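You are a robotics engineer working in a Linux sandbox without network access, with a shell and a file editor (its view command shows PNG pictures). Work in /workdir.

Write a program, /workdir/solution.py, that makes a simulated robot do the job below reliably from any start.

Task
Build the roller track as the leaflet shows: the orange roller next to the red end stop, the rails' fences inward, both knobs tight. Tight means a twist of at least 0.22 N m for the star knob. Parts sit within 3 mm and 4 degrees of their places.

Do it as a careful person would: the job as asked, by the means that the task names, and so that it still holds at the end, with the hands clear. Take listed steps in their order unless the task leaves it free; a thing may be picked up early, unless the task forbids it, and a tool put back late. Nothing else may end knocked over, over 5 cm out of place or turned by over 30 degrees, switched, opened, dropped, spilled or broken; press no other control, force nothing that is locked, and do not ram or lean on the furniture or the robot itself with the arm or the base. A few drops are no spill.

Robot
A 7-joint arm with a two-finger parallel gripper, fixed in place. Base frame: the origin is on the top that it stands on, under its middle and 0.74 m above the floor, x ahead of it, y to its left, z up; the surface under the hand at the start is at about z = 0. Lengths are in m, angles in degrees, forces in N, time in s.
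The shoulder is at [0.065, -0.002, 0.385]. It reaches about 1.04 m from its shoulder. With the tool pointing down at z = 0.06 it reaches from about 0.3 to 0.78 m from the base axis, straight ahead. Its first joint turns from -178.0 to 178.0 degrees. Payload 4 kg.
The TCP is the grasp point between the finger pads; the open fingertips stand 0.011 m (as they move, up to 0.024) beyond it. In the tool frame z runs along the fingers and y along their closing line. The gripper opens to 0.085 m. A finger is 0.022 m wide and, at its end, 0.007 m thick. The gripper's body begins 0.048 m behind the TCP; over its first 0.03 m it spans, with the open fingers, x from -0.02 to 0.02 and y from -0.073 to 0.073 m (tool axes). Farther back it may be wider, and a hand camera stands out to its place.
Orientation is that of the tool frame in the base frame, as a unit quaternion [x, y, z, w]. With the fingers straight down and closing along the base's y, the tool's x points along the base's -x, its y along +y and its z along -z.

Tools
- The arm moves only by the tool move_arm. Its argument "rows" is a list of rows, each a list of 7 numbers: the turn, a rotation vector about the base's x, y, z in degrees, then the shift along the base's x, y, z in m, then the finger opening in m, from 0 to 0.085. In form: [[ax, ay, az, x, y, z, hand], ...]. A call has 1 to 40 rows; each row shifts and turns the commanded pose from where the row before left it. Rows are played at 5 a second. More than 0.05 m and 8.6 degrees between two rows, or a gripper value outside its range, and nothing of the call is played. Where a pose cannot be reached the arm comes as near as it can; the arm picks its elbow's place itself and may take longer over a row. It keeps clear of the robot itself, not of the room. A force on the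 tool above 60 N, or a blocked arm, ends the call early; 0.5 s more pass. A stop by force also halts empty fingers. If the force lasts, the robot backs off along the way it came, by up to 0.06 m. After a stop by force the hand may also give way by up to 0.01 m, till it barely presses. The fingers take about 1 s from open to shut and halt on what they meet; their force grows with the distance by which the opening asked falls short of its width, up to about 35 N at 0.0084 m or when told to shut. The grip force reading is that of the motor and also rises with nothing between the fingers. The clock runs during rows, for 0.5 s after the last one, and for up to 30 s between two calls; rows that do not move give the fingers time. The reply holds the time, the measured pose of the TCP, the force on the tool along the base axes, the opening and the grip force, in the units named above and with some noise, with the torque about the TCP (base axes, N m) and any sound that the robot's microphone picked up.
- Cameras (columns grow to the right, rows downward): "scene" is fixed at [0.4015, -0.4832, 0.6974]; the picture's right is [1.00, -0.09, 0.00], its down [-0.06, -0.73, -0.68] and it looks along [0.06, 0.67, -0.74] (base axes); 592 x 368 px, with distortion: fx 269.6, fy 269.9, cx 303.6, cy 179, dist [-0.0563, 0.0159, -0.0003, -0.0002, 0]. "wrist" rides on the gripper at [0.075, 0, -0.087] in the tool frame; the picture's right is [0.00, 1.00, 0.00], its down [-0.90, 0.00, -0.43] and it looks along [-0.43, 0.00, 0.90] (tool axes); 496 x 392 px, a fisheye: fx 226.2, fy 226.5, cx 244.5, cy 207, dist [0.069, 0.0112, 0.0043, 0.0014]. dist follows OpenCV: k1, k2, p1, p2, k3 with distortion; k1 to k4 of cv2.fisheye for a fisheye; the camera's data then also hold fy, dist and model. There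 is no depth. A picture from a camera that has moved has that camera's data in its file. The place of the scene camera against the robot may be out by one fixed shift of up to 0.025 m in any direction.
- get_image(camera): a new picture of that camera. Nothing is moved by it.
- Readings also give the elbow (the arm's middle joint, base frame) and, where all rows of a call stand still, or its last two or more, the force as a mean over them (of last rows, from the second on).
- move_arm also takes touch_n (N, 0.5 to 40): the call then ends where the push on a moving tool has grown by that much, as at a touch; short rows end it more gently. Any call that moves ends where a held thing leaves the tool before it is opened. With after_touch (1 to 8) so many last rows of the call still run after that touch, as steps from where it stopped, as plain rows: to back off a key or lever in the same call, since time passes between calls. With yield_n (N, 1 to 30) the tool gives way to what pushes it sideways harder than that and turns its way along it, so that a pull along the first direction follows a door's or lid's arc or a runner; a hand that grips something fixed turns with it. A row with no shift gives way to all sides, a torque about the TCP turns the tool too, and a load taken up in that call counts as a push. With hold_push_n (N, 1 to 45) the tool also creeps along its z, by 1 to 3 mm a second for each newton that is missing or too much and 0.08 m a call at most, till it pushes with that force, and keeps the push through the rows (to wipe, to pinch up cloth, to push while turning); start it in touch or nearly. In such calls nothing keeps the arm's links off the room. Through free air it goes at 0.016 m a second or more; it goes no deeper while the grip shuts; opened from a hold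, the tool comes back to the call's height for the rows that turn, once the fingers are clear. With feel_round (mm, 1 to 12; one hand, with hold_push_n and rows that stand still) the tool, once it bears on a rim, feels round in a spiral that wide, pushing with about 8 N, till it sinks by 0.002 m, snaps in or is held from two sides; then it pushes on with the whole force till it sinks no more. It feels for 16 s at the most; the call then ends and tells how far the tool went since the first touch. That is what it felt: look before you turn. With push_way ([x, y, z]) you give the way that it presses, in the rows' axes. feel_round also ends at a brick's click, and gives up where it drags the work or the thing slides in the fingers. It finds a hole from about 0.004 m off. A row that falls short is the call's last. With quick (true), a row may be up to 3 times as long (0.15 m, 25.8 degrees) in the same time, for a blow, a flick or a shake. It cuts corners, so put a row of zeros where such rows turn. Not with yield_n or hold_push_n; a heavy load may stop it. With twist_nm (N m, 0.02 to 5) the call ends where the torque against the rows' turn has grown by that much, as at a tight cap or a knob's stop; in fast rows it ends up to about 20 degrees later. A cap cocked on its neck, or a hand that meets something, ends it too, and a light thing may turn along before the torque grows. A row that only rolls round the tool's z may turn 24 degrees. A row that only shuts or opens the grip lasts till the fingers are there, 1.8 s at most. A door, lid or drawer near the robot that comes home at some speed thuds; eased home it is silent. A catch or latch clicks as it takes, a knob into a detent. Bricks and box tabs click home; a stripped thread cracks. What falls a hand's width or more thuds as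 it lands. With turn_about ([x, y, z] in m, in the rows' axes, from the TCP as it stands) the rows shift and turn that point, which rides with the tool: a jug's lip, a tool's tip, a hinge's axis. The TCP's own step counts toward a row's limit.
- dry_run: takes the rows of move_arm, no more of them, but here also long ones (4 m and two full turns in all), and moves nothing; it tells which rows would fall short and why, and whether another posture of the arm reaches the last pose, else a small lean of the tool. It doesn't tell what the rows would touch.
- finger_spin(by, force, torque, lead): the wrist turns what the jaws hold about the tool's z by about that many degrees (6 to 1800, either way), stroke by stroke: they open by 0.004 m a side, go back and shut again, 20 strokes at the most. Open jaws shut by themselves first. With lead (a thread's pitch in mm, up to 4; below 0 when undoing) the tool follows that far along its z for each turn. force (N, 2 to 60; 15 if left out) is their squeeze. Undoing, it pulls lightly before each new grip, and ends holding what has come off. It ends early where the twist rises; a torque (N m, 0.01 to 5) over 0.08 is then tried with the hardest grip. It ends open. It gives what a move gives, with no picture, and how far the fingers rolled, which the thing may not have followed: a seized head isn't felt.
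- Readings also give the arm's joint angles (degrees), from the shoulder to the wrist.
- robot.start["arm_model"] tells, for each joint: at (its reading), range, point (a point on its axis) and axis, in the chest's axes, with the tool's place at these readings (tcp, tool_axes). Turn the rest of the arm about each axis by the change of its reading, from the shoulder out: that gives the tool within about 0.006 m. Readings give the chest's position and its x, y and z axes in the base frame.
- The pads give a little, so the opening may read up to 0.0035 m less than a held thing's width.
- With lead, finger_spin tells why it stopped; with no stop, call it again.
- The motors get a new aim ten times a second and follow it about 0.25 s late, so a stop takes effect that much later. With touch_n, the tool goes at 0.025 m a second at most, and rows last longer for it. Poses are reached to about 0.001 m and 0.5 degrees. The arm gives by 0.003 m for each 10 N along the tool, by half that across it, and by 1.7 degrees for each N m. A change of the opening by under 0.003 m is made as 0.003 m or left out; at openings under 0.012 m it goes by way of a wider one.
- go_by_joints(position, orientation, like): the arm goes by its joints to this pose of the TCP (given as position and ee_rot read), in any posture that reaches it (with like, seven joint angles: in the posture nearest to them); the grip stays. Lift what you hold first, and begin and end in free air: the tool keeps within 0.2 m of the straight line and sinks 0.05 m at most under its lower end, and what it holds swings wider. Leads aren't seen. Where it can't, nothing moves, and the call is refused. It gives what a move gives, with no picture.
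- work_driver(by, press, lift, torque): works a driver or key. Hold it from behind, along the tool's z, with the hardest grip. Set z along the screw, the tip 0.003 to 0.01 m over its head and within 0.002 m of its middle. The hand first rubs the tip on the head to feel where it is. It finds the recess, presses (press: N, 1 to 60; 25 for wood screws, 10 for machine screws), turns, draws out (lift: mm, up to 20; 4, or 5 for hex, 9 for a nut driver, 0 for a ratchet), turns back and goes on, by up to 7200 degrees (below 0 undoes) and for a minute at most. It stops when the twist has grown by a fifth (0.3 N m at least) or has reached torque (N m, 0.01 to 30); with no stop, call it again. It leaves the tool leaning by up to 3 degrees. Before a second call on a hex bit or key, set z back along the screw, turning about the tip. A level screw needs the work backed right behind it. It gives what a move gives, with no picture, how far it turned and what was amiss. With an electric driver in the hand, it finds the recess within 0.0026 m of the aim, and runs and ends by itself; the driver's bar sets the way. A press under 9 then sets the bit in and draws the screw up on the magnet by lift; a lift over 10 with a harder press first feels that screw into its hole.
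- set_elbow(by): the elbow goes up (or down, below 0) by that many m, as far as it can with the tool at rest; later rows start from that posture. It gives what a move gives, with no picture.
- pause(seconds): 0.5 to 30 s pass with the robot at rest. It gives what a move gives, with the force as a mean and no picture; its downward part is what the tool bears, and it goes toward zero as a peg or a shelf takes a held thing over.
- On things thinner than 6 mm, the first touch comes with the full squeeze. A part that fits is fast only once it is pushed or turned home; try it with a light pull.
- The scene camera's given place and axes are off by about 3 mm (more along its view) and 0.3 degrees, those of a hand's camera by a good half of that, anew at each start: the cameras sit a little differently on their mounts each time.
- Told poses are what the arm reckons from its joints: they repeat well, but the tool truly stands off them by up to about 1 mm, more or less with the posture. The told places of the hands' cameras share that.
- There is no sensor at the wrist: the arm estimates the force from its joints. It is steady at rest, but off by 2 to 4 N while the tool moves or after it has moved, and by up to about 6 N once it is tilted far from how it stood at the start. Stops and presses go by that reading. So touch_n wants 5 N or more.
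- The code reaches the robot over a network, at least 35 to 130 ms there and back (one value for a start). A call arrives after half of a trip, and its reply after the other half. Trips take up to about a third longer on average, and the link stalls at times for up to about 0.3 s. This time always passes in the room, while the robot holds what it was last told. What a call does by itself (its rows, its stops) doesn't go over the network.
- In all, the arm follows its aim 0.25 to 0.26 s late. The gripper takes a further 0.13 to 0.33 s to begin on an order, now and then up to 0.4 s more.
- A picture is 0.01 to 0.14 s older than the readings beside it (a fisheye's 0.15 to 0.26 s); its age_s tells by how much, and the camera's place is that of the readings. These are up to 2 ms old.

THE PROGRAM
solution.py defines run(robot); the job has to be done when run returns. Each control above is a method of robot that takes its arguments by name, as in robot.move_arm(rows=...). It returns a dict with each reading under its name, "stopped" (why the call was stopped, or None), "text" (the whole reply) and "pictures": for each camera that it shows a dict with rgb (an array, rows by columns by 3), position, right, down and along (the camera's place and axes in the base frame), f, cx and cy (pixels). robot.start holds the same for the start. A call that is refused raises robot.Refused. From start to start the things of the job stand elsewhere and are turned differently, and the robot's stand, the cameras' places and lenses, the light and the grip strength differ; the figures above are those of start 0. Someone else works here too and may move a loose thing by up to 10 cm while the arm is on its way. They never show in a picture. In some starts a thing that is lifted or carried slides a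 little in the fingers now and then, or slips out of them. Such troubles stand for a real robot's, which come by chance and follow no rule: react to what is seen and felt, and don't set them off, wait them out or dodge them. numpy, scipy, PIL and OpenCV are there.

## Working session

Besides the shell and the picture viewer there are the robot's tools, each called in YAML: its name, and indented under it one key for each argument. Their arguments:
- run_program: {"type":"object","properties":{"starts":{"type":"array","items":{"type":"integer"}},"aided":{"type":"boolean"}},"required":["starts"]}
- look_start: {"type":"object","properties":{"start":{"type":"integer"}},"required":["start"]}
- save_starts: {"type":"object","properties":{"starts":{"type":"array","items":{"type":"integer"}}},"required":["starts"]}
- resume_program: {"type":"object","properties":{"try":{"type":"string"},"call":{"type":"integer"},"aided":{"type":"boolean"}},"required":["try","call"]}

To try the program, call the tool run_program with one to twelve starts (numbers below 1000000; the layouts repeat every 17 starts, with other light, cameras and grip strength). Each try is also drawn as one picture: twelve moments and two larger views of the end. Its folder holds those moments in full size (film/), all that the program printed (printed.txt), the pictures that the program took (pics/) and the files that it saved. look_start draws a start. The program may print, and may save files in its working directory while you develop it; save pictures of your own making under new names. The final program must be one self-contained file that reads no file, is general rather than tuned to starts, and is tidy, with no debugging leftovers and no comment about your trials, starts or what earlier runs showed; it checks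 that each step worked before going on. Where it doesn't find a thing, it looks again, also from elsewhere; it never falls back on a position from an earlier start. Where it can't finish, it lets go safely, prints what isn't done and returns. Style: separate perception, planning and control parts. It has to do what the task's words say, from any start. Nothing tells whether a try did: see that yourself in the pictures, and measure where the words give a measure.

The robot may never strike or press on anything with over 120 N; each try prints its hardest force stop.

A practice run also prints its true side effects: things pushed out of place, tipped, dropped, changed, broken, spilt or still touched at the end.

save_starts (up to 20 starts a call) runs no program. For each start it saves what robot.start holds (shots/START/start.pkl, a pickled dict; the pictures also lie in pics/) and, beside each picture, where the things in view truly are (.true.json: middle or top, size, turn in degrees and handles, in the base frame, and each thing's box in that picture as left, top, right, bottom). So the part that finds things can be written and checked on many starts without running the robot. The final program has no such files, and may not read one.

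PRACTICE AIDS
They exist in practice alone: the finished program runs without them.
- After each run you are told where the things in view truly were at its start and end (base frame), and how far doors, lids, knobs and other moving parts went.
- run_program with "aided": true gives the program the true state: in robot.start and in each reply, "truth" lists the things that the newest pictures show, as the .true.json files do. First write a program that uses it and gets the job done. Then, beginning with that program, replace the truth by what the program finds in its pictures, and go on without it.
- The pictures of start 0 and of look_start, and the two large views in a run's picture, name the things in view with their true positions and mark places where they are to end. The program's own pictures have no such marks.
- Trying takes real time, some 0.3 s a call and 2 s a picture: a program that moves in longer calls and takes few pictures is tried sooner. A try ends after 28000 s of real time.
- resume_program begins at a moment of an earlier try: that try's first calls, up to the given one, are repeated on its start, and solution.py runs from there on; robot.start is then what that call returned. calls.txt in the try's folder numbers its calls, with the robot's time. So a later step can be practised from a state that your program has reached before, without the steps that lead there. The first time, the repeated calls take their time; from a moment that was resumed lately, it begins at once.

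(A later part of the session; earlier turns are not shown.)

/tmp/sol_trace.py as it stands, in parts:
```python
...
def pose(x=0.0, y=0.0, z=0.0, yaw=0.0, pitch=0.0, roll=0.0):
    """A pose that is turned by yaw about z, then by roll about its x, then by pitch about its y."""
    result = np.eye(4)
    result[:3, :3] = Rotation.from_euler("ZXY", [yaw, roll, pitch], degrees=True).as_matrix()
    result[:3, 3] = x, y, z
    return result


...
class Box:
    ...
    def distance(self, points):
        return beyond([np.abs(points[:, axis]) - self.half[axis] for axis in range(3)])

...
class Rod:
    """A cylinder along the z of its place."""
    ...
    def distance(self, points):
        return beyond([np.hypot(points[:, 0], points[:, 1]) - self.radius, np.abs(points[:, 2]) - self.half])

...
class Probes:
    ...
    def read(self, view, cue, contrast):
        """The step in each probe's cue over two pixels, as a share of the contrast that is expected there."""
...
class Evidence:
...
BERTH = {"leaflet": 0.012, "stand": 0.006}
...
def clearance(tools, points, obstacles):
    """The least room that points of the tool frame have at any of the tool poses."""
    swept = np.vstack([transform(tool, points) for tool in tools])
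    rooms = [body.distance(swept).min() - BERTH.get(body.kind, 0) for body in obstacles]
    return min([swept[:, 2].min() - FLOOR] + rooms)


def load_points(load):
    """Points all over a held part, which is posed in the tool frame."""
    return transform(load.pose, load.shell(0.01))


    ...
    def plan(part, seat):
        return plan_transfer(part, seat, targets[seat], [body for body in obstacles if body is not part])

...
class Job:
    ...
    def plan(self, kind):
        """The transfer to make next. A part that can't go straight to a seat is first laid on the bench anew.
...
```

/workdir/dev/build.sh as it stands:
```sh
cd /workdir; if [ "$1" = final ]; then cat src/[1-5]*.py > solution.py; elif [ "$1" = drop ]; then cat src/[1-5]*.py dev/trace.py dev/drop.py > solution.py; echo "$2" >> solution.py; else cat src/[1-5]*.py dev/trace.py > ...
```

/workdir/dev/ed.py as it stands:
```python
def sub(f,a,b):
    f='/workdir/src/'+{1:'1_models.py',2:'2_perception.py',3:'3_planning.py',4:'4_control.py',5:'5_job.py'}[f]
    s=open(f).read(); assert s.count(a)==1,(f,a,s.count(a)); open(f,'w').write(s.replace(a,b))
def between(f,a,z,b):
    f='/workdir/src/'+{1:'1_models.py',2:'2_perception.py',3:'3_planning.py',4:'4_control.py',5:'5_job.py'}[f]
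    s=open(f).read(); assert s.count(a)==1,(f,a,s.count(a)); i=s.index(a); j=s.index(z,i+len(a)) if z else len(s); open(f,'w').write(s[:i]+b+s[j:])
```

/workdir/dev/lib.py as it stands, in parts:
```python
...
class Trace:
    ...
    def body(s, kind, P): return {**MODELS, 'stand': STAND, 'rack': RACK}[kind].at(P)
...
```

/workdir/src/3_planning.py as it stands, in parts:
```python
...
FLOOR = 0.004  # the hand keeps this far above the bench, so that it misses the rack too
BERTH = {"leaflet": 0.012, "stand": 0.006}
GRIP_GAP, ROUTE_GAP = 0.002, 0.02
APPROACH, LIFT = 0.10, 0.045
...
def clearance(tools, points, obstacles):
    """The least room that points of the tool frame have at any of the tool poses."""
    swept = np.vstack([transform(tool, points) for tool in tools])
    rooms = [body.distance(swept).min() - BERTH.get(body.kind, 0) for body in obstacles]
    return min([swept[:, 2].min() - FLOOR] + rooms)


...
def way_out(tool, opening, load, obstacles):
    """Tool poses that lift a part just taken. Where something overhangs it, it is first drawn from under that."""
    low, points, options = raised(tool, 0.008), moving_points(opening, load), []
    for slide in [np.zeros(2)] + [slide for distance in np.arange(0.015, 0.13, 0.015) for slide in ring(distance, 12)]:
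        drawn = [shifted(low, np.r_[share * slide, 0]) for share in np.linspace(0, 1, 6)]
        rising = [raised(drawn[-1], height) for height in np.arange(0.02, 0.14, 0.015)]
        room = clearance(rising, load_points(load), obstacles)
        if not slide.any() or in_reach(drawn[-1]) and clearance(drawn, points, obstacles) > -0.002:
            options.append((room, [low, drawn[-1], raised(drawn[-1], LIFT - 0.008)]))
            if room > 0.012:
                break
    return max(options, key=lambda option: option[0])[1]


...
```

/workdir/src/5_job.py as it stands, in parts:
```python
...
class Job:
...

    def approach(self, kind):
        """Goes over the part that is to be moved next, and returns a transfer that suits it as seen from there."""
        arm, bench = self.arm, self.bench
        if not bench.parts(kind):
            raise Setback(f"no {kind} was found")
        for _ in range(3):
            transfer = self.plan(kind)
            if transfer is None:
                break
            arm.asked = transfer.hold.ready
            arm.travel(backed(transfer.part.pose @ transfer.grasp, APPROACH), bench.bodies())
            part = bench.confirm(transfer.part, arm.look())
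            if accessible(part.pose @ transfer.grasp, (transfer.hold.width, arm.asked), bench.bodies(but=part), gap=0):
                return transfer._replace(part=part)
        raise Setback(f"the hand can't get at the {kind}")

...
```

```bash
cd /workdir; cat src/1_models.py
```

```text
"""Builds the roller track: rollers into the frame, rails onto their pins, knobs screwed tight.

Parts of this file: models, perception, planning, control, and the job that ties them together.
Lengths are in m and angles in degrees; a pose is a 4 x 4 matrix.
"""
import copy
import itertools
from collections import Counter, namedtuple
from contextlib import suppress
from functools import lru_cache

import cv2
import numpy as np
from scipy import ndimage
from scipy.spatial.transform import Rotation

# ======================================================================================
# Models: poses, solids, and the shapes of the parts and of the hand
# ======================================================================================

UP = np.array([0.0, 0.0, 1.0])


def pose(x=0.0, y=0.0, z=0.0, yaw=0.0, pitch=0.0, roll=0.0):
    """A pose that is turned by yaw about z, then by roll about its x, then by pitch about its y."""
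    result = np.eye(4)
    result[:3, :3] = Rotation.from_euler("ZXY", [yaw, roll, pitch], degrees=True).as_matrix()
    result[:3, 3] = x, y, z
    return result


def inverse(place):
    result = np.eye(4)
    result[:3, :3] = place[:3, :3].T
    result[:3, 3] = -place[:3, :3].T @ place[:3, 3]
    return result


def transform(place, points):
    return np.asarray(points) @ place[:3, :3].T + place[:3, 3]


def shifted(place, shift):
    result = place.copy()
    result[:3, 3] += shift
    return result


def turned(place, centre, angle, axis=UP):
    """The pose after a turn about the axis through centre."""
    return nudged(np.eye(4), np.r_[centre, angle * axis]) @ shifted(place, -centre)


def nudged(place, step):
    """The pose after a shift and a turn (a rotation vector), both in its own axes."""
    change = np.eye(4)
    change[:3, :3] = Rotation.from_rotvec(step[3:], degrees=True).as_matrix()
    change[:3, 3] = step[:3]
    return place @ change


def offset(start, end):
    """The step for which nudged(start, step) is end."""
    change = inverse(start) @ end
    return np.r_[change[:3, 3], Rotation.from_matrix(change[:3, :3]).as_rotvec(degrees=True)]


def heading(place):
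    return np.degrees(np.arctan2(place[1, 0], place[0, 0]))


def tilt(place):
    return np.degrees(np.arccos(np.clip(place[2, 2], -1, 1)))


def levelled(place):
    return pose(*place[:3, 3], heading(place))


def wrap(angle, period=360.0):
    return (angle + period / 2) % period - period / 2


def unit(vectors):
    return vectors / (np.linalg.norm(vectors, axis=-1, keepdims=True) + 1e-12)


def spread(half, spacing):
    """The middles of the even steps, none longer than spacing, from -half to half."""
    count = max(1, int(np.ceil(2 * half / spacing - 0.05)))
    return (2 * np.arange(count) + 1 - count) * half / count


def beyond(excesses):
    """The distance from a solid (below 0: inside), given how far points are past its faces in each direction."""
    return np.sqrt(sum(np.maximum(excess, 0) ** 2 for excess in excesses)) + np.minimum(np.max(excesses, axis=0), 0)


class Box:
    """A block. traced tells which of its edges perception follows: "all", "top" or None."""

    def __init__(self, x, y, z, material, side=None, traced=None, place=None):
        low, high = np.sort([x, y, z], axis=1).T
        self.half = (high - low) / 2
        self.place = (np.eye(4) if place is None else place) @ pose(*(low + high) / 2)
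        self.material, self.side, self.traced = material, side or material, traced

    def hit(self, eye, rays):
        """How far each ray goes till it enters (inf: it misses), and whether it enters by the top."""
        rays = np.where(np.abs(rays) < 1e-9, 1e-9, rays)
        near = (-np.sign(rays) * self.half - eye) / rays
        far = (np.sign(rays) * self.half - eye) / rays
        enter = near.max(axis=1)
        depth = np.where((enter <= far.min(axis=1)) & (enter > 0), enter, np.inf)
        return depth, (near[:, 2] == enter) & (rays[:, 2] < 0)

    def distance(self, points):
        return beyond([np.abs(points[:, axis]) - self.half[axis] for axis in range(3)])

    def edges(self, eye, spacing):
        """Points on the traced edges, and the edges' directions there."""
        points, directions = [], []
        for axis, first, second in itertools.product(range(3), (-1, 1), (-1, 1)):
            corner = np.insert([first, second], axis, 0) * self.half
            if self.traced == "all" or corner[2] > 0:
                direction = np.eye(3)[axis]
                points.append(corner + np.outer(spread(self.half[axis], spacing), direction))
                directions.append(np.tile(direction, (len(points[-1]), 1)))
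        return np.vstack(points), np.vstack(directions)

    def shell(self, spacing):
        """Points all over the surface."""
        grid = np.meshgrid(*[np.linspace(-h, h, int(np.ceil(2 * h / spacing)) + 1) for h in self.half])
        points = np.stack(grid, axis=-1).reshape(-1, 3)
        return points[(np.abs(points) > self.half - 1e-9).any(axis=1)]


class Rod:
    """A cylinder along the z of its place."""

    def __init__(self, radius, z, material, traced=None, place=None):
        self.radius, self.half = radius, abs(z[1] - z[0]) / 2
        self.place = (np.eye(4) if place is None else place) @ pose(z=(z[0] + z[1]) / 2)
        self.material, self.side, self.traced = material, material, traced

    def rim(self, angles):
        return self.radius * np.stack([np.cos(angles), np.sin(angles), 0 * angles], axis=-1)

    def crossing(self, eye, rays):
        """Where each ray enters and leaves the cylinder, and whether it enters by an end."""
        along = np.where(np.abs(rays[:, 2]) < 1e-9, 1e-9, rays[:, 2])
        near, far = (-np.sign(along) * self.half - eye[2]) / along, (np.sign(along) * self.half - eye[2]) / along
        square = (rays[:, :2] ** 2).sum(axis=1) + 1e-12
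        middle = -(rays[:, :2] @ eye[:2]) / square
        chord = middle ** 2 - (eye[:2] @ eye[:2] - self.radius ** 2) / square
        root = np.sqrt(np.maximum(chord, 0))
        enter, leave = np.maximum(near, middle - root), np.minimum(far, middle + root)
        return np.where((chord > 0) & (enter <= leave) & (enter > 0), enter, np.inf), leave, near == enter

    def hit(self, eye, rays):
        enter, _, by_end = self.crossing(eye, rays)
        return enter, by_end

    def distance(self, points):
        return beyond([np.hypot(points[:, 0], points[:, 1]) - self.radius, np.abs(points[:, 2]) - self.half])

    def grazed(self, eye):
        """The angles round the rim at which sight lines graze the mantle."""
        away = np.hypot(eye[0], eye[1])
        if away <= self.radius:
            return np.zeros(0)
        return np.arctan2(eye[1], eye[0]) + np.array([-1, 1]) * np.arccos(self.radius / away)

    def edges(self, eye, spacing):
        count = max(12, int(4 * np.pi * self.radius / spacing))
        angles = np.linspace(0, 2 * np.pi, count, endpoint=False)
        rim, tangent = self.rim(angles), unit(self.rim(angles + 1e-3) - self.rim(angles - 1e-3))
        points, directions = [rim + self.half * UP], [tangent]
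        if self.traced == "all":
            lines = (self.rim(self.grazed(eye))[:, None] + np.outer(spread(self.half, spacing), UP)).reshape(-1, 3)
            points += [rim - self.half * UP, lines]
            directions += [tangent, np.tile(UP, (len(lines), 1))]
        return np.vstack(points), np.vstack(directions)

    def shell(self, spacing):
        angles = np.linspace(0, 2 * np.pi, max(12, int(2 * np.pi * self.radius / spacing)), endpoint=False)
        levels = np.linspace(-self.half, self.half, int(np.ceil(2 * self.half / spacing)) + 1)
        return (self.rim(angles)[:, None] + np.outer(levels, UP)).reshape(-1, 3)


class Hole(Rod):
    """A hole through a plate: it shows where a sight line passes both of its ends."""

    def hit(self, eye, rays):
        enter, leave, by_end = self.crossing(eye, rays)
        return np.where(by_end & (np.abs(eye[2] + leave * rays[:, 2]) > self.half - 1e-6), enter, np.inf), by_end

    def edges(self, eye, spacing):
        points, directions = super().edges(eye, spacing)
        to_near_end = (np.sign(eye[2]) * self.half - points[:, 2]) / (eye[2] - points[:, 2])
        return points + (eye - points) * to_near_end[:, None], directions


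class Star(Rod):
    """The knob's head: a prism with six lobes, one of them along x."""

    def reach(self, angles):
        return self.radius - KNOB_NOTCH * (0.5 - 0.5 * np.cos(6 * angles)) ** 0.75

    def rim(self, angles):
        return self.reach(angles)[..., None] * np.stack([np.cos(angles), np.sin(angles), 0 * angles], axis=-1)

    def hit(self, eye, rays):
        enter, leave, by_end = self.crossing(eye, rays)
        near = np.isfinite(enter)
        depths = enter[near, None] + (leave - enter)[near, None] * np.linspace(0, 1, 16)
        x, y = (eye[i] + depths * rays[near, i, None] for i in (0, 1))
        enter[near] = np.where(np.hypot(x, y) <= self.reach(np.arctan2(y, x)), depths, np.inf).min(axis=1)
        return enter, by_end

    def grazed(self, eye):
        angles = np.radians(np.arange(360.0))
        rim = self.rim(angles)
        facing = np.cross(self.rim(angles + 1e-3) - rim, eye - rim)[:, 2] > 0
        return angles[facing != np.roll(facing, 1)]


class Body:
    """A rigid thing: its kind, its solids and its pose in the base frame."""

    def __init__(self, kind, solids, spacing=0.004):
        self.kind, self.solids, self.spacing, self.pose = kind, solids, spacing, np.eye(4)
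        points = self.shell(0.1)
        self.bounds = Box(*zip(points.min(axis=0) - 0.002, points.max(axis=0) + 0.002), None)

    def at(self, place):
        moved = copy.copy(self)
        moved.pose = place
        return moved

    @property
    def position(self):
        return self.pose[:3, 3]

    @property
    def middle(self):
        return transform(self.pose, self.bounds.place[:3, 3])

    def distance(self, points):
        """How far each point is from the body (below 0: inside); farther points get a lower bound."""
        local = transform(inverse(self.pose), points)
        result = self.bounds.distance(local - self.bounds.place[:3, 3])
        near = result < 0.035
        if near.any():
            distances = [solid.distance(transform(inverse(solid.place), local[near])) for solid in self.solids]
            result[near] = np.min(distances, axis=0)
        return result

    def edges(self, eye):
        """Points on the traced edges as seen from eye, and the edges' directions, in the body's frame."""
        points, directions = [], []
        for solid in self.solids:
            if solid.traced:
                on_edge, along = solid.edges(transform(inverse(self.pose @ solid.place), eye), self.spacing)
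                points.append(transform(solid.place, on_edge))
                directions.append(along @ solid.place[:3, :3].T)
        return np.vstack(points), np.vstack(directions)

    def shell(self, spacing):
        """Points all over the surface, in the body's frame."""
        return np.vstack([transform(solid.place, solid.shell(spacing)) for solid in self.solids])


# The frame's origin is on the bench under its middle; its x points to the red end stop.
BEAM_TOP = 0.046
SLOTS = (-0.120, -0.064, -0.008, 0.048, 0.104)
AXLE_HEIGHT = 0.038
STUD_LINE = 0.102
STUD_TOP = 0.0625
PIN_SPAN = 0.110

# A roller's origin is its middle, and its x is its axis.
ROLLER_RADIUS = 0.015
RACK_TOP = 0.004

# A rail's origin is on its underside at the middle hole; its x runs along it, and its fence is on the -y side.
RAIL_PLATE = 0.003
FENCE_LINE = -0.021
FENCE_TOP = 0.025

# A knob's origin is in the middle of its underside.
KNOB_TOP = 0.038
KNOB_NOTCH = 0.004
WASHER_RADIUS = 0.012
KNOB_WIDTH, KNOB_SPAN = 0.0325, 0.0374  # across its flats, and across its lobes
THREAD_PITCH = 0.00125
THREAD_LENGTH = 0.0075


def make_frame():
    solids = [Box((0.147, 0.150), (-0.0787, 0.0787), (0.016, 0.0782), "red", traced="all"),
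              Box((0.137, 0.150), (-0.079, 0.079), (0.016, 0.020), "red"),
              Box((0.110, 0.140), (-0.094, 0.094), (0, 0.016), "bright", "wood", "top"),
              Box((-0.140, -0.110), (-0.094, 0.094), (0, 0.016), "bright", "wood")]
    borders = [-0.1485] + [slot + sign * 0.0064 for slot in SLOTS for sign in (-1, 1)] + [0.1485]
    for sign in (-1, 1):
        strip = (sign * 0.080, sign * 0.094)
        solids += [Box((-0.150, 0.150), (sign * 0.094, sign * 0.1178), (0, BEAM_TOP), "bright", "wood", "top"),
                   Box((borders[0], borders[-1]), strip, (0.018, 0.034), "black"),
                   Rod(0.004, (BEAM_TOP, STUD_TOP), "steel", place=pose(y=sign * STUD_LINE))]
        solids += [Box(borders[i:i + 2], strip, (0.034, BEAM_TOP), "dark", "black", "top") for i in range(0, 12, 2)]
        solids += [Rod(0.0025, (BEAM_TOP, 0.053), "steel", place=pose(x, sign * STUD_LINE))
                   for x in (-PIN_SPAN, PIN_SPAN)]
    return Body("frame", solids, 0.005)


def make_track(parts):
    """The frame with parts that are posed in its axes.

    A rail hides a beam and its slots, so the edges of rail, stud, pins and rollers are followed instead.
    """
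    covered = [np.sign(part.position[1]) for part in parts if part.kind == "rail"]
    solids = []
    for body in [FRAME] + parts:
        for solid in map(copy.copy, body.solids):
            solid.place = body.pose @ solid.place
            if body is FRAME and np.sign(solid.place[1, 3]) in covered:
                solid.traced = "all" if solid.material == "steel" else None
            elif body is not FRAME and (not covered or body.kind == "knob" or solid.material == "steel"):
                solid.traced = None
            solids.append(solid)
    return Body("frame", solids, FRAME.spacing)


def make_roller(material):
    along = pose(pitch=90)
    solids = [Rod(ROLLER_RADIUS, (-0.075, 0.075), material, "all", along)]
    for sign in (-1, 1):
        solids += [Rod(0.0146, (sign * 0.075, sign * 0.0779), "dark", "all", along),
                   Rod(0.004, (sign * 0.0779, sign * 0.091), "steel", "all", along)]
    return Body(material + " roller", solids)


def make_rack():
    """The piece of the dark rack under and beside one roller, with its chocks, in that roller's frame."""
    solids = [Box((-0.057, 0.057), (-0.07, 0.07), (-ROLLER_RADIUS - RACK_TOP, -ROLLER_RADIUS), "unknown")]
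    solids += [Box((x * 0.044, x * 0.057), (y * 0.012, y * 0.02), (-ROLLER_RADIUS, -0.006), "unknown")
               for x in (-1, 1) for y in (-1, 1)]
    return Body("rack", solids)


def make_rail():
    solids = [Box((-0.14, 0.14), (-0.0225, 0.015), (0, RAIL_PLATE), "yellow", traced="all"),
              Box((-0.14, 0.14), (-0.0225, -0.0196), (0, FENCE_TOP), "yellow", traced="all")]
    solids += [Hole(radius, (-1e-5, RAIL_PLATE + 1e-5), "hole", "all", pose(x))
               for x, radius in ((-PIN_SPAN, 0.003), (0, 0.0045), (PIN_SPAN, 0.003))]
    return Body("rail", solids)


def make_knob():
    return Body("knob", [Star(KNOB_SPAN / 2, (0.0258, KNOB_TOP), "dark", "all"),
                         Rod(0.0088, (0.002, 0.0258), "dark", "all"),
                         Rod(WASHER_RADIUS, (0, 0.002), "steel"),
                         Rod(0.004, (-1e-5, 0), "black", "all")], 0.003)


def make_leaflet():
    """Its origin is under the middle of the board's lower edge, and the board leans back toward x."""
    board = Box((0, 0.004), (-0.21, 0.21), (0, 0.297), "bright", traced="all", place=pose(z=0.007, pitch=30))
    return Body("leaflet", [board, Box((0.02, 0.19), (-0.2, 0.2), (0, 0.005), "wood")], 0.01)


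def make_stand():
    """The robot's own stand and lowest links."""
    return Body("stand", [Box((-0.09, 0.12), (-0.13, 0.215), (0.067, 0.1), "dark"),
                          Rod(0.1, (0, 0.067), "dark"),
                          Rod(0.05, (0.1, 0.44), "bright", place=pose(0.06)),
                          Rod(0.03, (0.1, 1.0), "dark", place=pose(-0.06, 0.17))])


WIDE_OPEN = 0.085


def fingertip(opening):
    """How far the fingertips stand beyond the TCP; they swing on links 0.0575 long."""
    return np.sqrt(0.0575 ** 2 - (opening / 2 - 0.0057) ** 2) - 0.033


def link(start, end, half_width, half_thickness):
    """A bar of the hand between two points given as (y, z) in the tool frame."""
    dy, dz = np.subtract(end, start)
    return Box((-half_width, half_width), (-half_thickness, half_thickness),
               (-0.7 * half_thickness, np.hypot(dy, dz) + 0.7 * half_thickness), "unknown",
               place=pose(0, *start, roll=np.degrees(np.arctan2(-dy, dz))))


@lru_cache(maxsize=64)
def make_hand(opening):
    """The gripper with its cameras and the wrist, in the tool frame."""
    pad, tip, camera = opening / 2, fingertip(opening), pose(0.075, 0, -0.087, pitch=-25.5)
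    solids = [Box((-0.02, 0.02), (-0.038, 0.038), (-0.078, -0.052), "unknown"),
              Rod(0.038, (-0.15, -0.075), "unknown"),
              Rod(0.045, (-0.33, -0.15), "unknown"),
              Box((-0.015, 0.015), (-0.015, 0.015), (-0.032, -0.001), "unknown", place=camera),
              Box((0.03, 0.085), (-0.047, 0.047), (-0.19, -0.13), "unknown"),
              Box((-0.058, -0.035), (-0.022, 0.022), (-0.135, -0.085), "unknown")]
    for sign in (-1, 1):
        knuckle, elbow = (sign * (pad + 0.0075), tip - 0.0445), (sign * (pad + 0.0255), tip - 0.051)
        solids += [Box((-0.011, 0.011), (sign * pad, sign * (pad + 0.007)), (tip - 0.0375, tip), "unknown"),
                   link((sign * (pad + 0.007), tip - 0.019), (sign * (pad + 0.013), tip - 0.044), 0.008, 0.005),
                   link(knuckle, elbow, 0.008, 0.0065),
                   link(knuckle, (sign * 0.0132, -0.0775), 0.0195, 0.006),
                   link(elbow, (sign * (0.055 + 0.17 * pad), -0.065 - 0.5 * pad), 0.0135, 0.006)]
    return Body("hand", solids)


class Pad(Box):
    """A finger's pad. Only its edges at the tip and its inner rear edge stand out against the bench."""

    def edges(self, eye, spacing):
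        points, directions = super().edges(eye, spacing)
        inner = points[:, 1] * self.place[1, 3] < 0
        rear = inner & (points[:, 0] < 0) & (directions[:, 2] > 0)
        off_corner = (np.abs(points[:, 0]) < self.half[0] - 0.003) | (points[:, 2] < self.half[2] - 0.003)
        keep = ((points[:, 2] == self.half[2]) | rear) & (off_corner | (directions[:, 1] > 0))
        return points[keep], directions[keep]


def make_fingers(opening):
    """The two finger pads alone, for finding where the hand camera truly sits."""
    pad, tip = opening / 2, fingertip(opening) - 0.0007
    pads = [Pad((-0.0101, 0.0093), (sign * pad, sign * (pad + 0.007)), (tip - 0.0375, tip), "dark", traced="all")
            for sign in (-1, 1)]
    return Body("fingers", pads, 0.001)


FRAME, RAIL, KNOB, LEAFLET, STAND = make_frame(), make_rail(), make_knob(), make_leaflet(), make_stand()
STEEL_ROLLER, ORANGE_ROLLER, RACK = make_roller("steel"), make_roller("orange"), make_rack()
```

```bash
cd /workdir; grep -n "BERTH" src/*.py dev/*.py | grep -v "^dev/k"; python3 - <<'E'
exec(open('/workdir/dev/ed.py').read())
sub(1,'''    """A rigid thing: its kind, its solids and its pose in the base frame."""

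    def __init__(self, kind, solids, spacing=0.004):
        self.kind, self.solids, self.spacing, self.pose = kind, solids, spacing, np.eye(4)
''','''    """A rigid thing: its kind, its solids and its pose in the base frame.

    spacing is that of the points on its traced edges, and berth the extra room that the hand leaves it.
    """

    def __init__(self, kind, solids, spacing=0.004, berth=0.0):
        self.kind, self.solids, self.spacing, self.berth, self.pose = kind, solids, spacing, berth, np.eye(4)
''')
sub(1,'''(0, 0.005), "wood")], 0.01)''','''(0, 0.005), "wood")], 0.01, berth=0.012)''')
sub(1,'''Rod(0.03, (0.1, 1.0), "dark", place=pose(-0.06, 0.17))])''','''Rod(0.03, (0.1, 1.0), "dark", place=pose(-0.06, 0.17))], berth=0.006)''')
sub(3,'''BERTH = {"leaflet": 0.012, "stand": 0.006}
''','''OVERHANGING = ("leaflet", "stand")
NARROW_BERTH = 0.002
''')
sub(3,'''body.distance(swept).min() - BERTH.get(body.kind, 0) for''','''body.distance(swept).min() - body.berth for''')
sub(3,'''        room = clearance(rising, load_points(load), obstacles)
''','''        room = clearance(rising, load_points(load), [body for body in obstacles if body.kind in OVERHANGING])
''')
sub(5,'''            transfer = self.plan(kind)
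            if transfer is None:
                break
''','''            transfer = self.plan(kind) or self.plan_narrowly(kind)
            if transfer is None:
                break
''')
sub(5,'''    def approach(self, kind):
''','''    def plan_narrowly(self, kind):
        """The last resort for a part that lies against the leaflet: the hand may pass close by the leaflet."""
        if self.bench.leaflet is None:
            return None
        self.bench.leaflet.berth = NARROW_BERTH
        return self.plan(kind)

    def approach(self, kind):
''')
E
cat dev/trace.py; cat dev/lib.py | head -80; cat runs/038_start34/printed.txt 2>/dev/null | tail -30; ls runs | tail -30
```

```text
src/3_planning.py:16:BERTH = {"leaflet": 0.012, "stand": 0.006}
src/3_planning.py:83:    rooms = [body.distance(swept).min() - BERTH.get(body.kind, 0) for body in obstacles]


# ---- development trace (not part of the final file) ----
import pickle, sys, time, traceback
_T = {'lines': [], 'views': [], 'fits': [], 'truth': [], 'n': 0, 'state': None}
np.set_printoptions(precision=2, suppress=True, linewidth=220)
def _log(*a): _T['lines'].append(' '.join(str(x) for x in a))
def _mm(o): return np.r_[o[:3] * 1000, o[3:]]
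class _Robot:
    def __init__(s, r): s.r = r; s.start = r.start; s.Refused = r.Refused
    def __getattr__(s, name):
        def call(**k):
            out = getattr(s.r, name)(**k); _T['n'] += 1
            if out.get('truth'): _T['truth'].append((_T['n'], out['truth']))
            if 'position' in out:
                _T['state'] = out; who = [f.name for f in traceback.extract_stack()[-7:-1] if f.name not in ('play', '_pl', 'call', 'advance', 'run', 'build', 'fit_next')]
                extra = [l for l in out['text'].split('\n') if l.split(':')[0] not in ('time', 'position', 'ee_rot', 'force', 'mean force', 'ft_torque', 'grip_width', 'grip_force', 'joint angles', 'elbow', 'chest position', 'chest axes', "joints allow a turn about the tool's z of")]
                p = posture_of(told_pose(out))
                _log(f"#{_T['n']} {out['time']:.1f} {'.'.join(who)} {len(k.get('rows', []))}", [x for x in k if x not in ('rows', 'seconds', 'push_way') and k[x]] or '', out['position'], 'y%.1f p%.1f r%.1f' % (wrap(p[0] + p[3]), p[4], p[5]), 'F', out['force'], 'T', out['ft_torque'], 'g', out['grip_width'], out['grip_force'], 'J', [int(j) for j in out['joint angles']], *[e.replace('the force on the tool changed by as much as was asked', 'touch').split('; the commanded')[0] for e in extra])
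            return out
        return call
_View_init = View.__init__
def _vi(self, picture, opening, mount):
    _View_init(self, picture, opening, mount); self.number = len(_T['views']); _T['views'].append((picture, opening, tuple(mount), _T['n']))
View.__init__ = _vi
_fit = fit
def fit(body, views, others, slack, reach=10):
    r = _fit(body, views, others, slack, reach); who = [f.name for f in traceback.extract_stack()[-6:-1]]
    if 'identify' in who: _T.setdefault('idf', []).append(r)
    elif body.kind != 'fingers':
        _T['fits'].append((views[0].number, body.kind, body.pose, r.body.pose, [(o.kind, o.pose) for o in others], list(slack), reach, r.support, who))
        if 'search' not in who: _log(f"    fit{len(_T['fits']) - 1} v{views[0].number} {who[-2]}.{who[-1]} {body.kind} s{r.support:.2f} w{r.weakest:.2f} moved", _mm(offset(body.pose, r.body.pose)), 'at', np.round(r.body.position * 1000, 1), round(heading(r.body.pose), 1))
    return r
_play = Arm.play
def _pl(self, path, **g):
    r = _play(self, path, **g)
    _T['lines'][-1] += ' miss ' + str(np.round(np.r_[leg(path[-1], self.tool)[3:] * 1000, leg(path[-1], self.tool)[:3]], 1)); return r
Arm.play = _pl
_stock = Bench.take_stock
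def _ts(self, views):
    t = time.process_time(); _stock(self, views); _log('    stock %.1fs' % (time.process_time() - t), [(b.kind, *np.round(b.position, 3).tolist(), round(heading(b.pose))) for b in self.bodies()[1:]], 'lacks', {k: self.lacks(k) for k in HANDLING if self.lacks(k)})
Bench.take_stock = _ts
def _desc(b): return '%s tilt %.0f z %s x %s' % ((transform(b.pose, b.bounds.place[:3, 3]) * 1000).round(), tilt(b.pose), b.pose[:3, 2].round(2), b.pose[:3, 0].round(2))
_identify = identify
def identify(model, point, views, others):
    t = time.process_time(); _T['idf'] = []; r = _identify(model, point, views, others); f = best_of(_T['idf'][-4:])
    _T.setdefault('hunts', []).append((model.kind, point, [v.number for v in views], [(o.kind, o.pose) for o in others], f.body.pose, f.support))
    _log('    HUNT%d' % (len(_T['hunts']) - 1), model.kind, (point * 1000).round(), len(views), 'views %.0fs s%.2f w%.2f' % (time.process_time() - t, f.support, f.weakest), _desc(f.body), 'OK' if r.support > FALLEN[model.kind].least else 'no %.2f' % r.support); return r
_hunt = Job.hunt
def _hu(self, kind, views, cleared):
    _T.setdefault('surveys', []).append((kind, [v.number for v in views], [(o.kind, o.pose) for o in self.bench.bodies()], _T['n'], len(_T.get('hunts', [])))); return _hunt(self, kind, views, cleared)
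Job.hunt = _hu
_right = plan_righting
def plan_righting(part, sites, obstacles):
    t = time.process_time(); r = _right(part, sites, obstacles)
    _log('    RIGHT %.0fs' % (time.process_time() - t), _desc(part), *([] if r is None else ['take', posture_of(part.pose @ r.grasp), 'put', posture_of(r.put), 'w', r.hold.width, r.hold.cost, '->', _desc(part.at(r.put @ inverse(r.grasp)))])); return r
_unwind = Arm.unwind
def _uw(self): _log('    UNWIND'); _unwind(self)
Arm.unwind = _uw
_print = print
def print(*a): _log('PRINT', *a); _print(*a)
_run = run
def run(robot):
    t = time.time()
    try: _run(_Robot(robot))
    except Exception: _log(traceback.format_exc()); raise
    finally:
        _log('real time', time.time() - t, 'cpu', time.process_time())
        open('trace.txt', 'w').write('\n'.join(_T['lines']) + '\n'); pickle.dump({k: _T.get(k, []) for k in ('views', 'fits', 'truth', 'hunts', 'surveys')}, open('trace.pkl', 'wb'))
import glob, pickle, json, sys, time
for _f in sorted(glob.glob('/workdir/src/[1-9]*.py')): exec(compile(open(_f).read(), _f, 'exec'))
np.set_printoptions(precision=2, suppress=True, linewidth=200)
def tool_of(r):
    T = np.eye(4); T[:3,:3] = Rotation.from_quat(r['ee_rot']).as_matrix(); T[:3,3] = r['position']; return T
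M0 = np.eye(4); M0[:3,3] = .07506, 0, -.08727; M0[:3,:3] = Rotation.from_euler('ZYX', [90, 0, -25.48], degrees=True).as_matrix()
def mkview(l, r, err=np.zeros(3)):
    v = View(r['pictures']['wrist'], l['grip_width'], Mount(M0, np.asarray(err))); v.rgb = r['pictures']['wrist']['rgb']; return v
def oldlog(run, err=np.zeros(3)):
    return {n: mkview(l, r, err) for n, l, r in pickle.load(open(run + '/log.pkl', 'rb')) if 'wrist' in r['pictures']}
def shot(i, err=np.zeros(3)):
    d = pickle.load(open(f'/workdir/shots/{i}/start.pkl', 'rb')); return mkview(d, d, err)
def draw(view, bodies, others=(), sc=2, hand=False, im=None):
    if im is None: im = cv2.resize(view.rgb, None, fx=sc, fy=sc, interpolation=cv2.INTER_CUBIC)
    for b in bodies:
        p = Probes(view, b, [o for o in list(bodies) + list(others) if o is not b], 2.0)
        if not len(p.pixels): continue
        m, f = p.peaks()
        for uv, mm, ff in zip(p.pixels, m, f):
            c = (0, 255, 0) if ff and abs(mm) < 0.8 else (255, 0, 255) if ff else (255, 0, 0)
            cv2.circle(im, tuple(np.rint(((uv + .5) * sc - .5) * 16).astype(int).tolist()), 14, c, -1, cv2.LINE_AA, 4)
    if hand:
        X, Y = np.meshgrid(np.arange(496.), np.arange(392.)); d, m = cast([view.hand], view.eye, view.rays(np.stack([X, Y], -1).reshape(-1, 2)))
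        mk = cv2.resize(np.isfinite(d).reshape(392, 496).astype(np.uint8), None, fx=sc, fy=sc, interpolation=cv2.INTER_NEAREST)
        im[cv2.morphologyEx(mk, cv2.MORPH_GRADIENT, np.ones((2, 2))) > 0] = (0, 255, 255)
    return im
def sheet(name, ims, cols):
    ims = list(ims)
    while len(ims) % cols: ims.append(ims[0] * 0)
    cv2.imwrite(name, np.vstack([np.hstack(ims[r:r + cols]) for r in range(0, len(ims), cols)])[..., ::-1])
def mm(o): return np.r_[o[:3] * 1000, o[3:]]
def refine_dims(make, dims, items, free, sigma=0.002, rounds=3, bias=True):
    """items: list of (view, pose, others, slack, extra) ; jointly fits dims and per-item poses"""
    dims = dict(dims); items = [list(i) for i in items]; cur = [i[1] for i in items]
    for _ in range(rounds):
        n = len(free); N = n + 6 * len(items); A = np.zeros((N, N)); b = np.zeros(N)
        for k, (v, T0, others, slack, extra) in enumerate(items):
            body = make(*extra, dims).at(cur[k]); p = Probes(v, body, others, 2.5)
            if len(p.index) < 5: continue
            m, f = p.peaks(); J = np.zeros((len(m), N)); J[:, n + 6 * k:n + 6 * k + 6] = p.levers
            for j, key in enumerate(free):
                d2 = dict(dims); d2[key] += 1e-6; loc = make(*extra, d2).at(cur[k]).edges(v.eye)[0]
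                if len(loc) != len(body.edges(v.eye)[0]): continue
                J[:, j] = ((v.project(transform(cur[k], loc[p.index]))[0] - p.pixels) * p.across).sum(1) / 1e-6
            w = f / (1 + (m / 0.7) ** 2); A += (J.T * w) @ J; b += (J.T * w) @ m
            s = slice(n + 6 * k, n + 6 * k + 6); A[s, s] += np.diag(np.array(slack, float) ** -2); b[s] -= offset(T0, cur[k]) / np.array(slack, float) ** 2
        A[:n, :n] += np.eye(n) / sigma ** 2; A += np.eye(N) * 1e-6
        x = np.linalg.solve(A, b)
        for j, key in enumerate(free): dims[key] += x[j]
        cur = [nudged(c, x[n + 6 * k:n + 6 * k + 6]) for k, c in enumerate(cur)]
    sd = np.sqrt(np.diag(np.linalg.inv(A)))[:n]
    print(' '.join(f'{k}={dims[k]*1000:.2f}({s*1000:.2f})' for k, s in zip(free, sd)))
    return dims, cur
def truth(i):
    T={}
    for j in range(i%17,57,17):
        for f in glob.glob(f'/workdir/shots/{j}/pics/*.true.json'):
            for t in json.load(open(f))['things']:
                k={'track frame':'frame','guide rail':'rail','star knob':'knob','brake roller':'orange roller'}.get(t['name'],t['name'])
                c=np.array(t['centre'][:2]); y=t['yaw']
                if k=='leaflet': y+=90; c=c-0.092*np.array([np.cos(np.radians(y)),np.sin(np.radians(y))])
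                if 'roller' in k: y+=90
                if not any(np.hypot(*(c-o[:2]))<.01 for o in T.get(k,[])): T.setdefault(k,[]).append(np.r_[c,y])
    return T
def surveylog(run):
    L=pickle.load(open(run+'/log.pkl','rb')); m=calibrate([(r['pictures']['wrist'],tool_of(l)) for n,l,r in L]); V=[]
    for n,l,r in L: v=View(r['pictures']['wrist'],l['grip_width'],m); v.rgb=r['pictures']['wrist']['rgb']; V.append(v)
    return V,m
class Trace:
    def __init__(s, run):
        s.d = pickle.load(open(sorted(glob.glob(f'/workdir/runs/{run}*/trace.pkl'),key=len)[0], 'rb')); s.fits = s.d['fits']; s.cache = {}
    def view(s, n):
        if n not in s.cache:
            p, o, m, _ = s.d['views'][n]; v = View(p, o, Mount(*m)); v.rgb = p['rgb']; s.cache[n] = v
        return s.cache[n]
    def body(s, kind, P): return {**MODELS, 'stand': STAND, 'rack': RACK}[kind].at(P)
    def case(s, k):
        n, kind, guess, res, others, slack, reach, sup, who = s.fits[k]
        return s.view(n), s.body(kind, guess), s.body(kind, res), [s.body(*o) for o in others], slack, reach
    def pic(s, k, sc=2, body=None):
DROP rail 14 of 20
Setback: the rail slipped out of the fingers
DROP knob 7 of 25
Setback: the knob slipped out of the fingers
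Setback: the hand can't get at the knob
Not done: left knob not fitted
034_start273
034_start274
034_start275
034_start276
034_start277
034_start278
035_start275
036_start275
037_start279
037_start280
037_start281
037_start282
037_start283
037_start284
037_start285
037_start286
037_start287
037_start288
037_start289
037_start292
038_start34
038_start36
038_start37
038_start39
038_start40
038_start42
038_start45
038_start46
038_start47
038_start49
```

```bash
cd /workdir; for s in 34 49 37; do echo "== $s"; cat runs/038_start$s/printed.txt; grep -n "stock\|HUNT\|RIGHT\|PRINT" runs/038_start$s/trace.txt | cut -c1-260 | head -40; done; cat dev/drop.py
```

```text
== 34
DROP rail 14 of 20
Setback: the rail slipped out of the fingers
DROP knob 7 of 25
Setback: the knob slipped out of the fingers
Setback: the hand can't get at the knob
Not done: left knob not fitted
11:    stock 16.5s [('leaflet', 0.541, 0.24, -0.0, 3), ('orange roller', 0.332, 0.584, 0.018, -1), ('rail', 0.393, -0.118, 0.0, 0), ('rail', 0.286, -0.009, 0.0, -3), ('knob', 0.416, -0.285, 0.0, 41), ('knob', 0.333, -0.225, 0.0, 4), ('steel roller', 0.332, 0.6
158:PRINT DROP rail 14 of 20
161:PRINT Setback: the rail slipped out of the fingers
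175:    stock 9.9s [('leaflet', 0.541, 0.24, -0.0, 3), ('rack', 0.331, 0.414, 0.018, 0), ('rack', 0.331, 0.47, 0.018, 0), ('rack', 0.331, 0.638, 0.019, 0), ('rack', 0.331, 0.526, 0.018, 0), ('rack', 0.331, 0.582, 0.019, 0), ('knob', 0.334, -0.225, 0.0, 60), ('
184:    HUNT0 rail [377. 154.  71.] 4 views 27s s0.65 w0.59 [376. 153.  79.] tilt 6 z [-0.04  0.09  1.  ] x [ 0.35 -0.93  0.1 ] no 0.65
193:    HUNT1 rail [378. 154.  71.] 4 views 27s s0.64 w0.56 [376. 153.  79.] tilt 6 z [-0.03  0.09  1.  ] x [ 0.35 -0.93  0.1 ] no 0.64
202:    HUNT2 rail [377. 153.  71.] 4 views 24s s0.68 w0.54 [376. 153.  79.] tilt 5 z [-0.03  0.09  1.  ] x [ 0.35 -0.93  0.1 ] no 0.68
211:    HUNT3 rail [369. 168.  68.] 4 views 26s s0.67 w0.56 [376. 153.  79.] tilt 6 z [-0.03  0.1   1.  ] x [ 0.35 -0.93  0.1 ] no 0.67
246:PRINT DROP knob 7 of 25
249:PRINT Setback: the knob slipped out of the fingers
286:    stock 7.5s [('leaflet', 0.541, 0.24, -0.0, 3), ('rack', 0.331, 0.414, 0.018, 0), ('rack', 0.331, 0.47, 0.018, 0), ('rack', 0.331, 0.638, 0.019, 0), ('rack', 0.331, 0.526, 0.018, 0), ('rack', 0.331, 0.582, 0.019, 0), ('knob', 0.416, -0.285, 0.0, 40), ('
295:    HUNT4 knob [568.  14.  12.] 4 views 12s s0.67 w0.57 [565.  16.  15.] tilt 83 z [-0.94 -0.32  0.12] x [-0.25  0.41 -0.88] OK
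296:    RIGHT 1s [565.  16.  15.] tilt 83 z [-0.94 -0.32  0.12] x [-0.25  0.41 -0.88]
317:    RIGHT 1s [565.  16.  15.] tilt 83 z [-0.94 -0.32  0.12] x [-0.25  0.41 -0.88]
318:PRINT Setback: the hand can't get at the knob
321:PRINT Not done: left knob not fitted
== 49
Setback: the rail slipped out of the fingers
DROP rail 9 of 22
Setback: the rail slipped out of the fingers
DROP knob 4 of 18
Setback: the knob slipped out of the fingers
Setback: the hand can't get at the knob
Not done: left knob not fitted
11:    stock 12.3s [('leaflet', 0.384, -0.396, -0.0, -44), ('orange roller', 0.576, 0.107, 0.019, 135), ('rail', 0.034, -0.32, 0.0, -55), ('rail', 0.133, -0.305, 0.0, -43), ('knob', 0.096, -0.62, 0.0, 4), ('knob', -0.103, -0.356, 0.0, -11), ('steel roller', 0.
132:PRINT Setback: the rail slipped out of the fingers
145:    stock 8.1s [('leaflet', 0.385, -0.396, 0.0, -44), ('rack', 0.455, -0.013, 0.018, 135), ('rack', 0.495, 0.027, 0.018, 135), ('rack', 0.535, 0.066, 0.018, 135), ('rack', 0.614, 0.145, 0.018, 135), ('rack', 0.574, 0.106, 0.019, 135), ('rail', 0.134, -0.30
179:PRINT DROP rail 9 of 22
182:PRINT Setback: the rail slipped out of the fingers
195:    stock 7.9s [('leaflet', 0.385, -0.396, -0.0, -44), ('rack', 0.455, -0.013, 0.018, 135), ('rack', 0.495, 0.027, 0.018, 135), ('rack', 0.535, 0.066, 0.018, 135), ('rack', 0.614, 0.145, 0.018, 135), ('rack', 0.574, 0.106, 0.019, 135), ('rail', 0.138, -0.2
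230:PRINT DROP knob 4 of 18
233:PRINT Setback: the knob slipped out of the fingers
272:    stock 7.4s [('leaflet', 0.385, -0.396, -0.0, -44), ('rack', 0.455, -0.013, 0.018, 135), ('rack', 0.495, 0.027, 0.018, 135), ('rack', 0.535, 0.066, 0.018, 135), ('rack', 0.614, 0.145, 0.018, 135), ('rack', 0.574, 0.106, 0.019, 135), ('knob', -0.103, -0.
281:    HUNT0 knob [ 280. -471.   29.] 4 views 15s s0.79 w0.74 [ 277. -465.   16.] tilt 91 z [-0.77 -0.64 -0.02] x [ 0.34 -0.39 -0.86] OK
282:    RIGHT 3s [ 277. -465.   16.] tilt 91 z [-0.77 -0.64 -0.02] x [ 0.34 -0.39 -0.86]
303:    RIGHT 2s [ 277. -465.   16.] tilt 91 z [-0.77 -0.64 -0.02] x [ 0.34 -0.39 -0.86]
304:PRINT Setback: the hand can't get at the knob
307:PRINT Not done: left knob not fitted
== 37
Setback: the rail is not where it was seen
DROP rail 8 of 14
Setback: the rail slipped out of the fingers
Setback: the left rail is not to be seen in its seat
Setback: the frame is not where it was seen
Setback: the hand can't get at the rail
Not done: left rail not fitted, right knob not fitted, left knob not fitted
11:    stock 12.8s [('leaflet', 0.528, 0.281, -0.0, 3), ('orange roller', 0.331, 0.583, 0.019, 0), ('rail', 0.375, 0.01, 0.0, 2), ('rail', 0.283, -0.087, 0.0, -8), ('knob', 0.329, -0.179, 0.0, 10), ('knob', 0.146, -0.219, 0.0, 30), ('steel roller', 0.33, 0.415
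132:PRINT Setback: the rail is not where it was seen
144:    stock 7.6s [('leaflet', 0.527, 0.28, 0.0, 3), ('rack', 0.331, 0.413, 0.019, 0), ('rack', 0.331, 0.47, 0.018, 0), ('rack', 0.331, 0.637, 0.018, 0), ('rack', 0.331, 0.525, 0.018, 180), ('rack', 0.331, 0.581, 0.019, 0), ('rail', 0.433, -0.003, 0.0, 2), ('
154:PRINT DROP rail 8 of 14
157:PRINT Setback: the rail slipped out of the fingers
170:    stock 7.4s [('leaflet', 0.527, 0.28, -0.0, 3), ('rack', 0.331, 0.413, 0.019, 0), ('rack', 0.331, 0.47, 0.018, 0), ('rack', 0.331, 0.637, 0.018, 0), ('rack', 0.331, 0.525, 0.018, 180), ('rack', 0.331, 0.581, 0.019, 0), ('rail', 0.282, -0.087, 0.0, -9), 
179:    HUNT0 rail [364. 133.  72.] 4 views 28s s0.78 w0.58 [362. 135.  82.] tilt 5 z [0.04 0.08 1.  ] x [ 0.6   0.8  -0.08] OK
248:PRINT Setback: the left rail is not to be seen in its seat
260:    stock 6.2s [('leaflet', 0.528, 0.28, -0.0, 3), ('rack', 0.331, 0.413, 0.019, 0), ('rack', 0.331, 0.47, 0.018, 0), ('rack', 0.331, 0.637, 0.018, 0), ('rack', 0.331, 0.525, 0.018, 180), ('rack', 0.331, 0.581, 0.019, 0), ('knob', 0.329, -0.178, 0.0, 9), (
269:    HUNT1 rail [429. 197.  55.] 4 views 26s s0.80 w0.65 [429. 202.  58.] tilt 2 z [-0.04  0.    1.  ] x [-0.01 -1.    0.  ] OK
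284:PRINT Setback: the frame is not where it was seen
299:    stock 6.3s [('leaflet', 0.527, 0.28, 0.0, 3), ('rack', 0.331, 0.413, 0.019, 0), ('rack', 0.331, 0.47, 0.018, 0), ('rack', 0.331, 0.637, 0.018, 0), ('rack', 0.331, 0.525, 0.018, 180), ('rack', 0.331, 0.581, 0.019, 0), ('rail', 0.508, 0.188, 0.001, -90),
300:    RIGHT 1s [504. 188.  13.] tilt 0 z [-0. -0.  1.] x [-0.01 -1.   -0.  ]
301:PRINT Setback: the hand can't get at the rail
304:PRINT Not done: left rail not fitted, right knob not fitted, left knob not fitted


# ---- development only: injected drops ----
_D = {'rng': None, 'drops': Counter(), 'last': False}
_DROP_MAX, _DROP_LATE, _TIGHTEN, _ROLLERS, _TIME = {'rail': 2, 'knob': 2}, 0.0, False, False, 1500
_DROP_P = {}
_travel = Arm.travel
def _tr(self, goal, obstacles):
    if _D['rng'] is None: _D['rng'] = np.random.default_rng(int(self.robot.start['pictures']['wrist']['rgb'].sum()))
    if not (self.load and _D['drops'][self.load.kind] < _DROP_MAX.get(self.load.kind, 0) and traceback.extract_stack()[-2].name == 'aim' and self.tool[2, 3] < 0.2
            and np.linalg.norm(self.tool[:2, 3] - goal[:2, 3]) > 0.08 and _D['rng'].random() < _DROP_P.get(self.load.kind, 1)):
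        return _travel(self, goal, obstacles)
    path = plan_route(self.tool, goal, self.state["joint angles"][6], max(self.opening, self.asked), self.load, obstacles)
    if path is None: return _travel(self, goal, obstacles)
    rows = []
    for step in map(leg, [self.aim] + path[:-1], path):
        count = int(max(np.linalg.norm(step[:3]) / self.ROW_TURN, np.linalg.norm(step[3:]) / self.ROW_SHIFT)) + 1
        rows += [(step / count).tolist() + [0.0] for _ in range(count)]
    k = int(_D['rng'].integers(int(_DROP_LATE * len(rows)), len(rows))); rows = rows[:k + 4]; w = self.gripped + 0.012
    for r in rows[k:]: r[6] = w
    rows += [[0.0] * 6 + [w]] * 3
    _D['drops'][self.load.kind] += 1; print('DROP', self.load.kind, k, 'of', len(path))
    for first in range(0, len(rows), 40): self.state = self.call('move_arm', rows=rows[first:first + 40])
    self.aim = self.tool; self.play([self.aim])
Arm.travel = _tr
_tighten = Job.tighten
def _tg(self, seat):
    if _TIGHTEN: _tighten(self, seat)
    else: self.bench.tight.add(seat)
Job.tighten = _tg
_advance = Job.advance
def _ad(self):
    if self.arm.state['time'] > _TIME or _D.get('misses', 0) >= 1: self.TRIES = 0; return
    try: _advance(self)
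    except Setback as s:
        if 'was found' in str(s) or "get at" in str(s): _D['misses'] = _D.get('misses', 0) + 1
        raise
Job.advance = _ad
_build = Job.build
def _bu(self):
    if not _ROLLERS: del SEATS[:5]
    _build(self)
Job.build = _bu
_take_stock = Bench.take_stock
def _tk(self, views):
    _take_stock(self, views)
Bench.take_stock = _tk
```

```bash
cd /workdir; tail -1 solution.py; L=$(tail -1 solution.py); sh dev/build.sh drop "$L"
```

```text
_DROP_MAX, _ROLLERS, _DROP_P, _TIME = {'rail': 1, 'knob': 1}, True, {'rail': 0.65, 'knob': 0.65}, 1500
2111 solution.py
```

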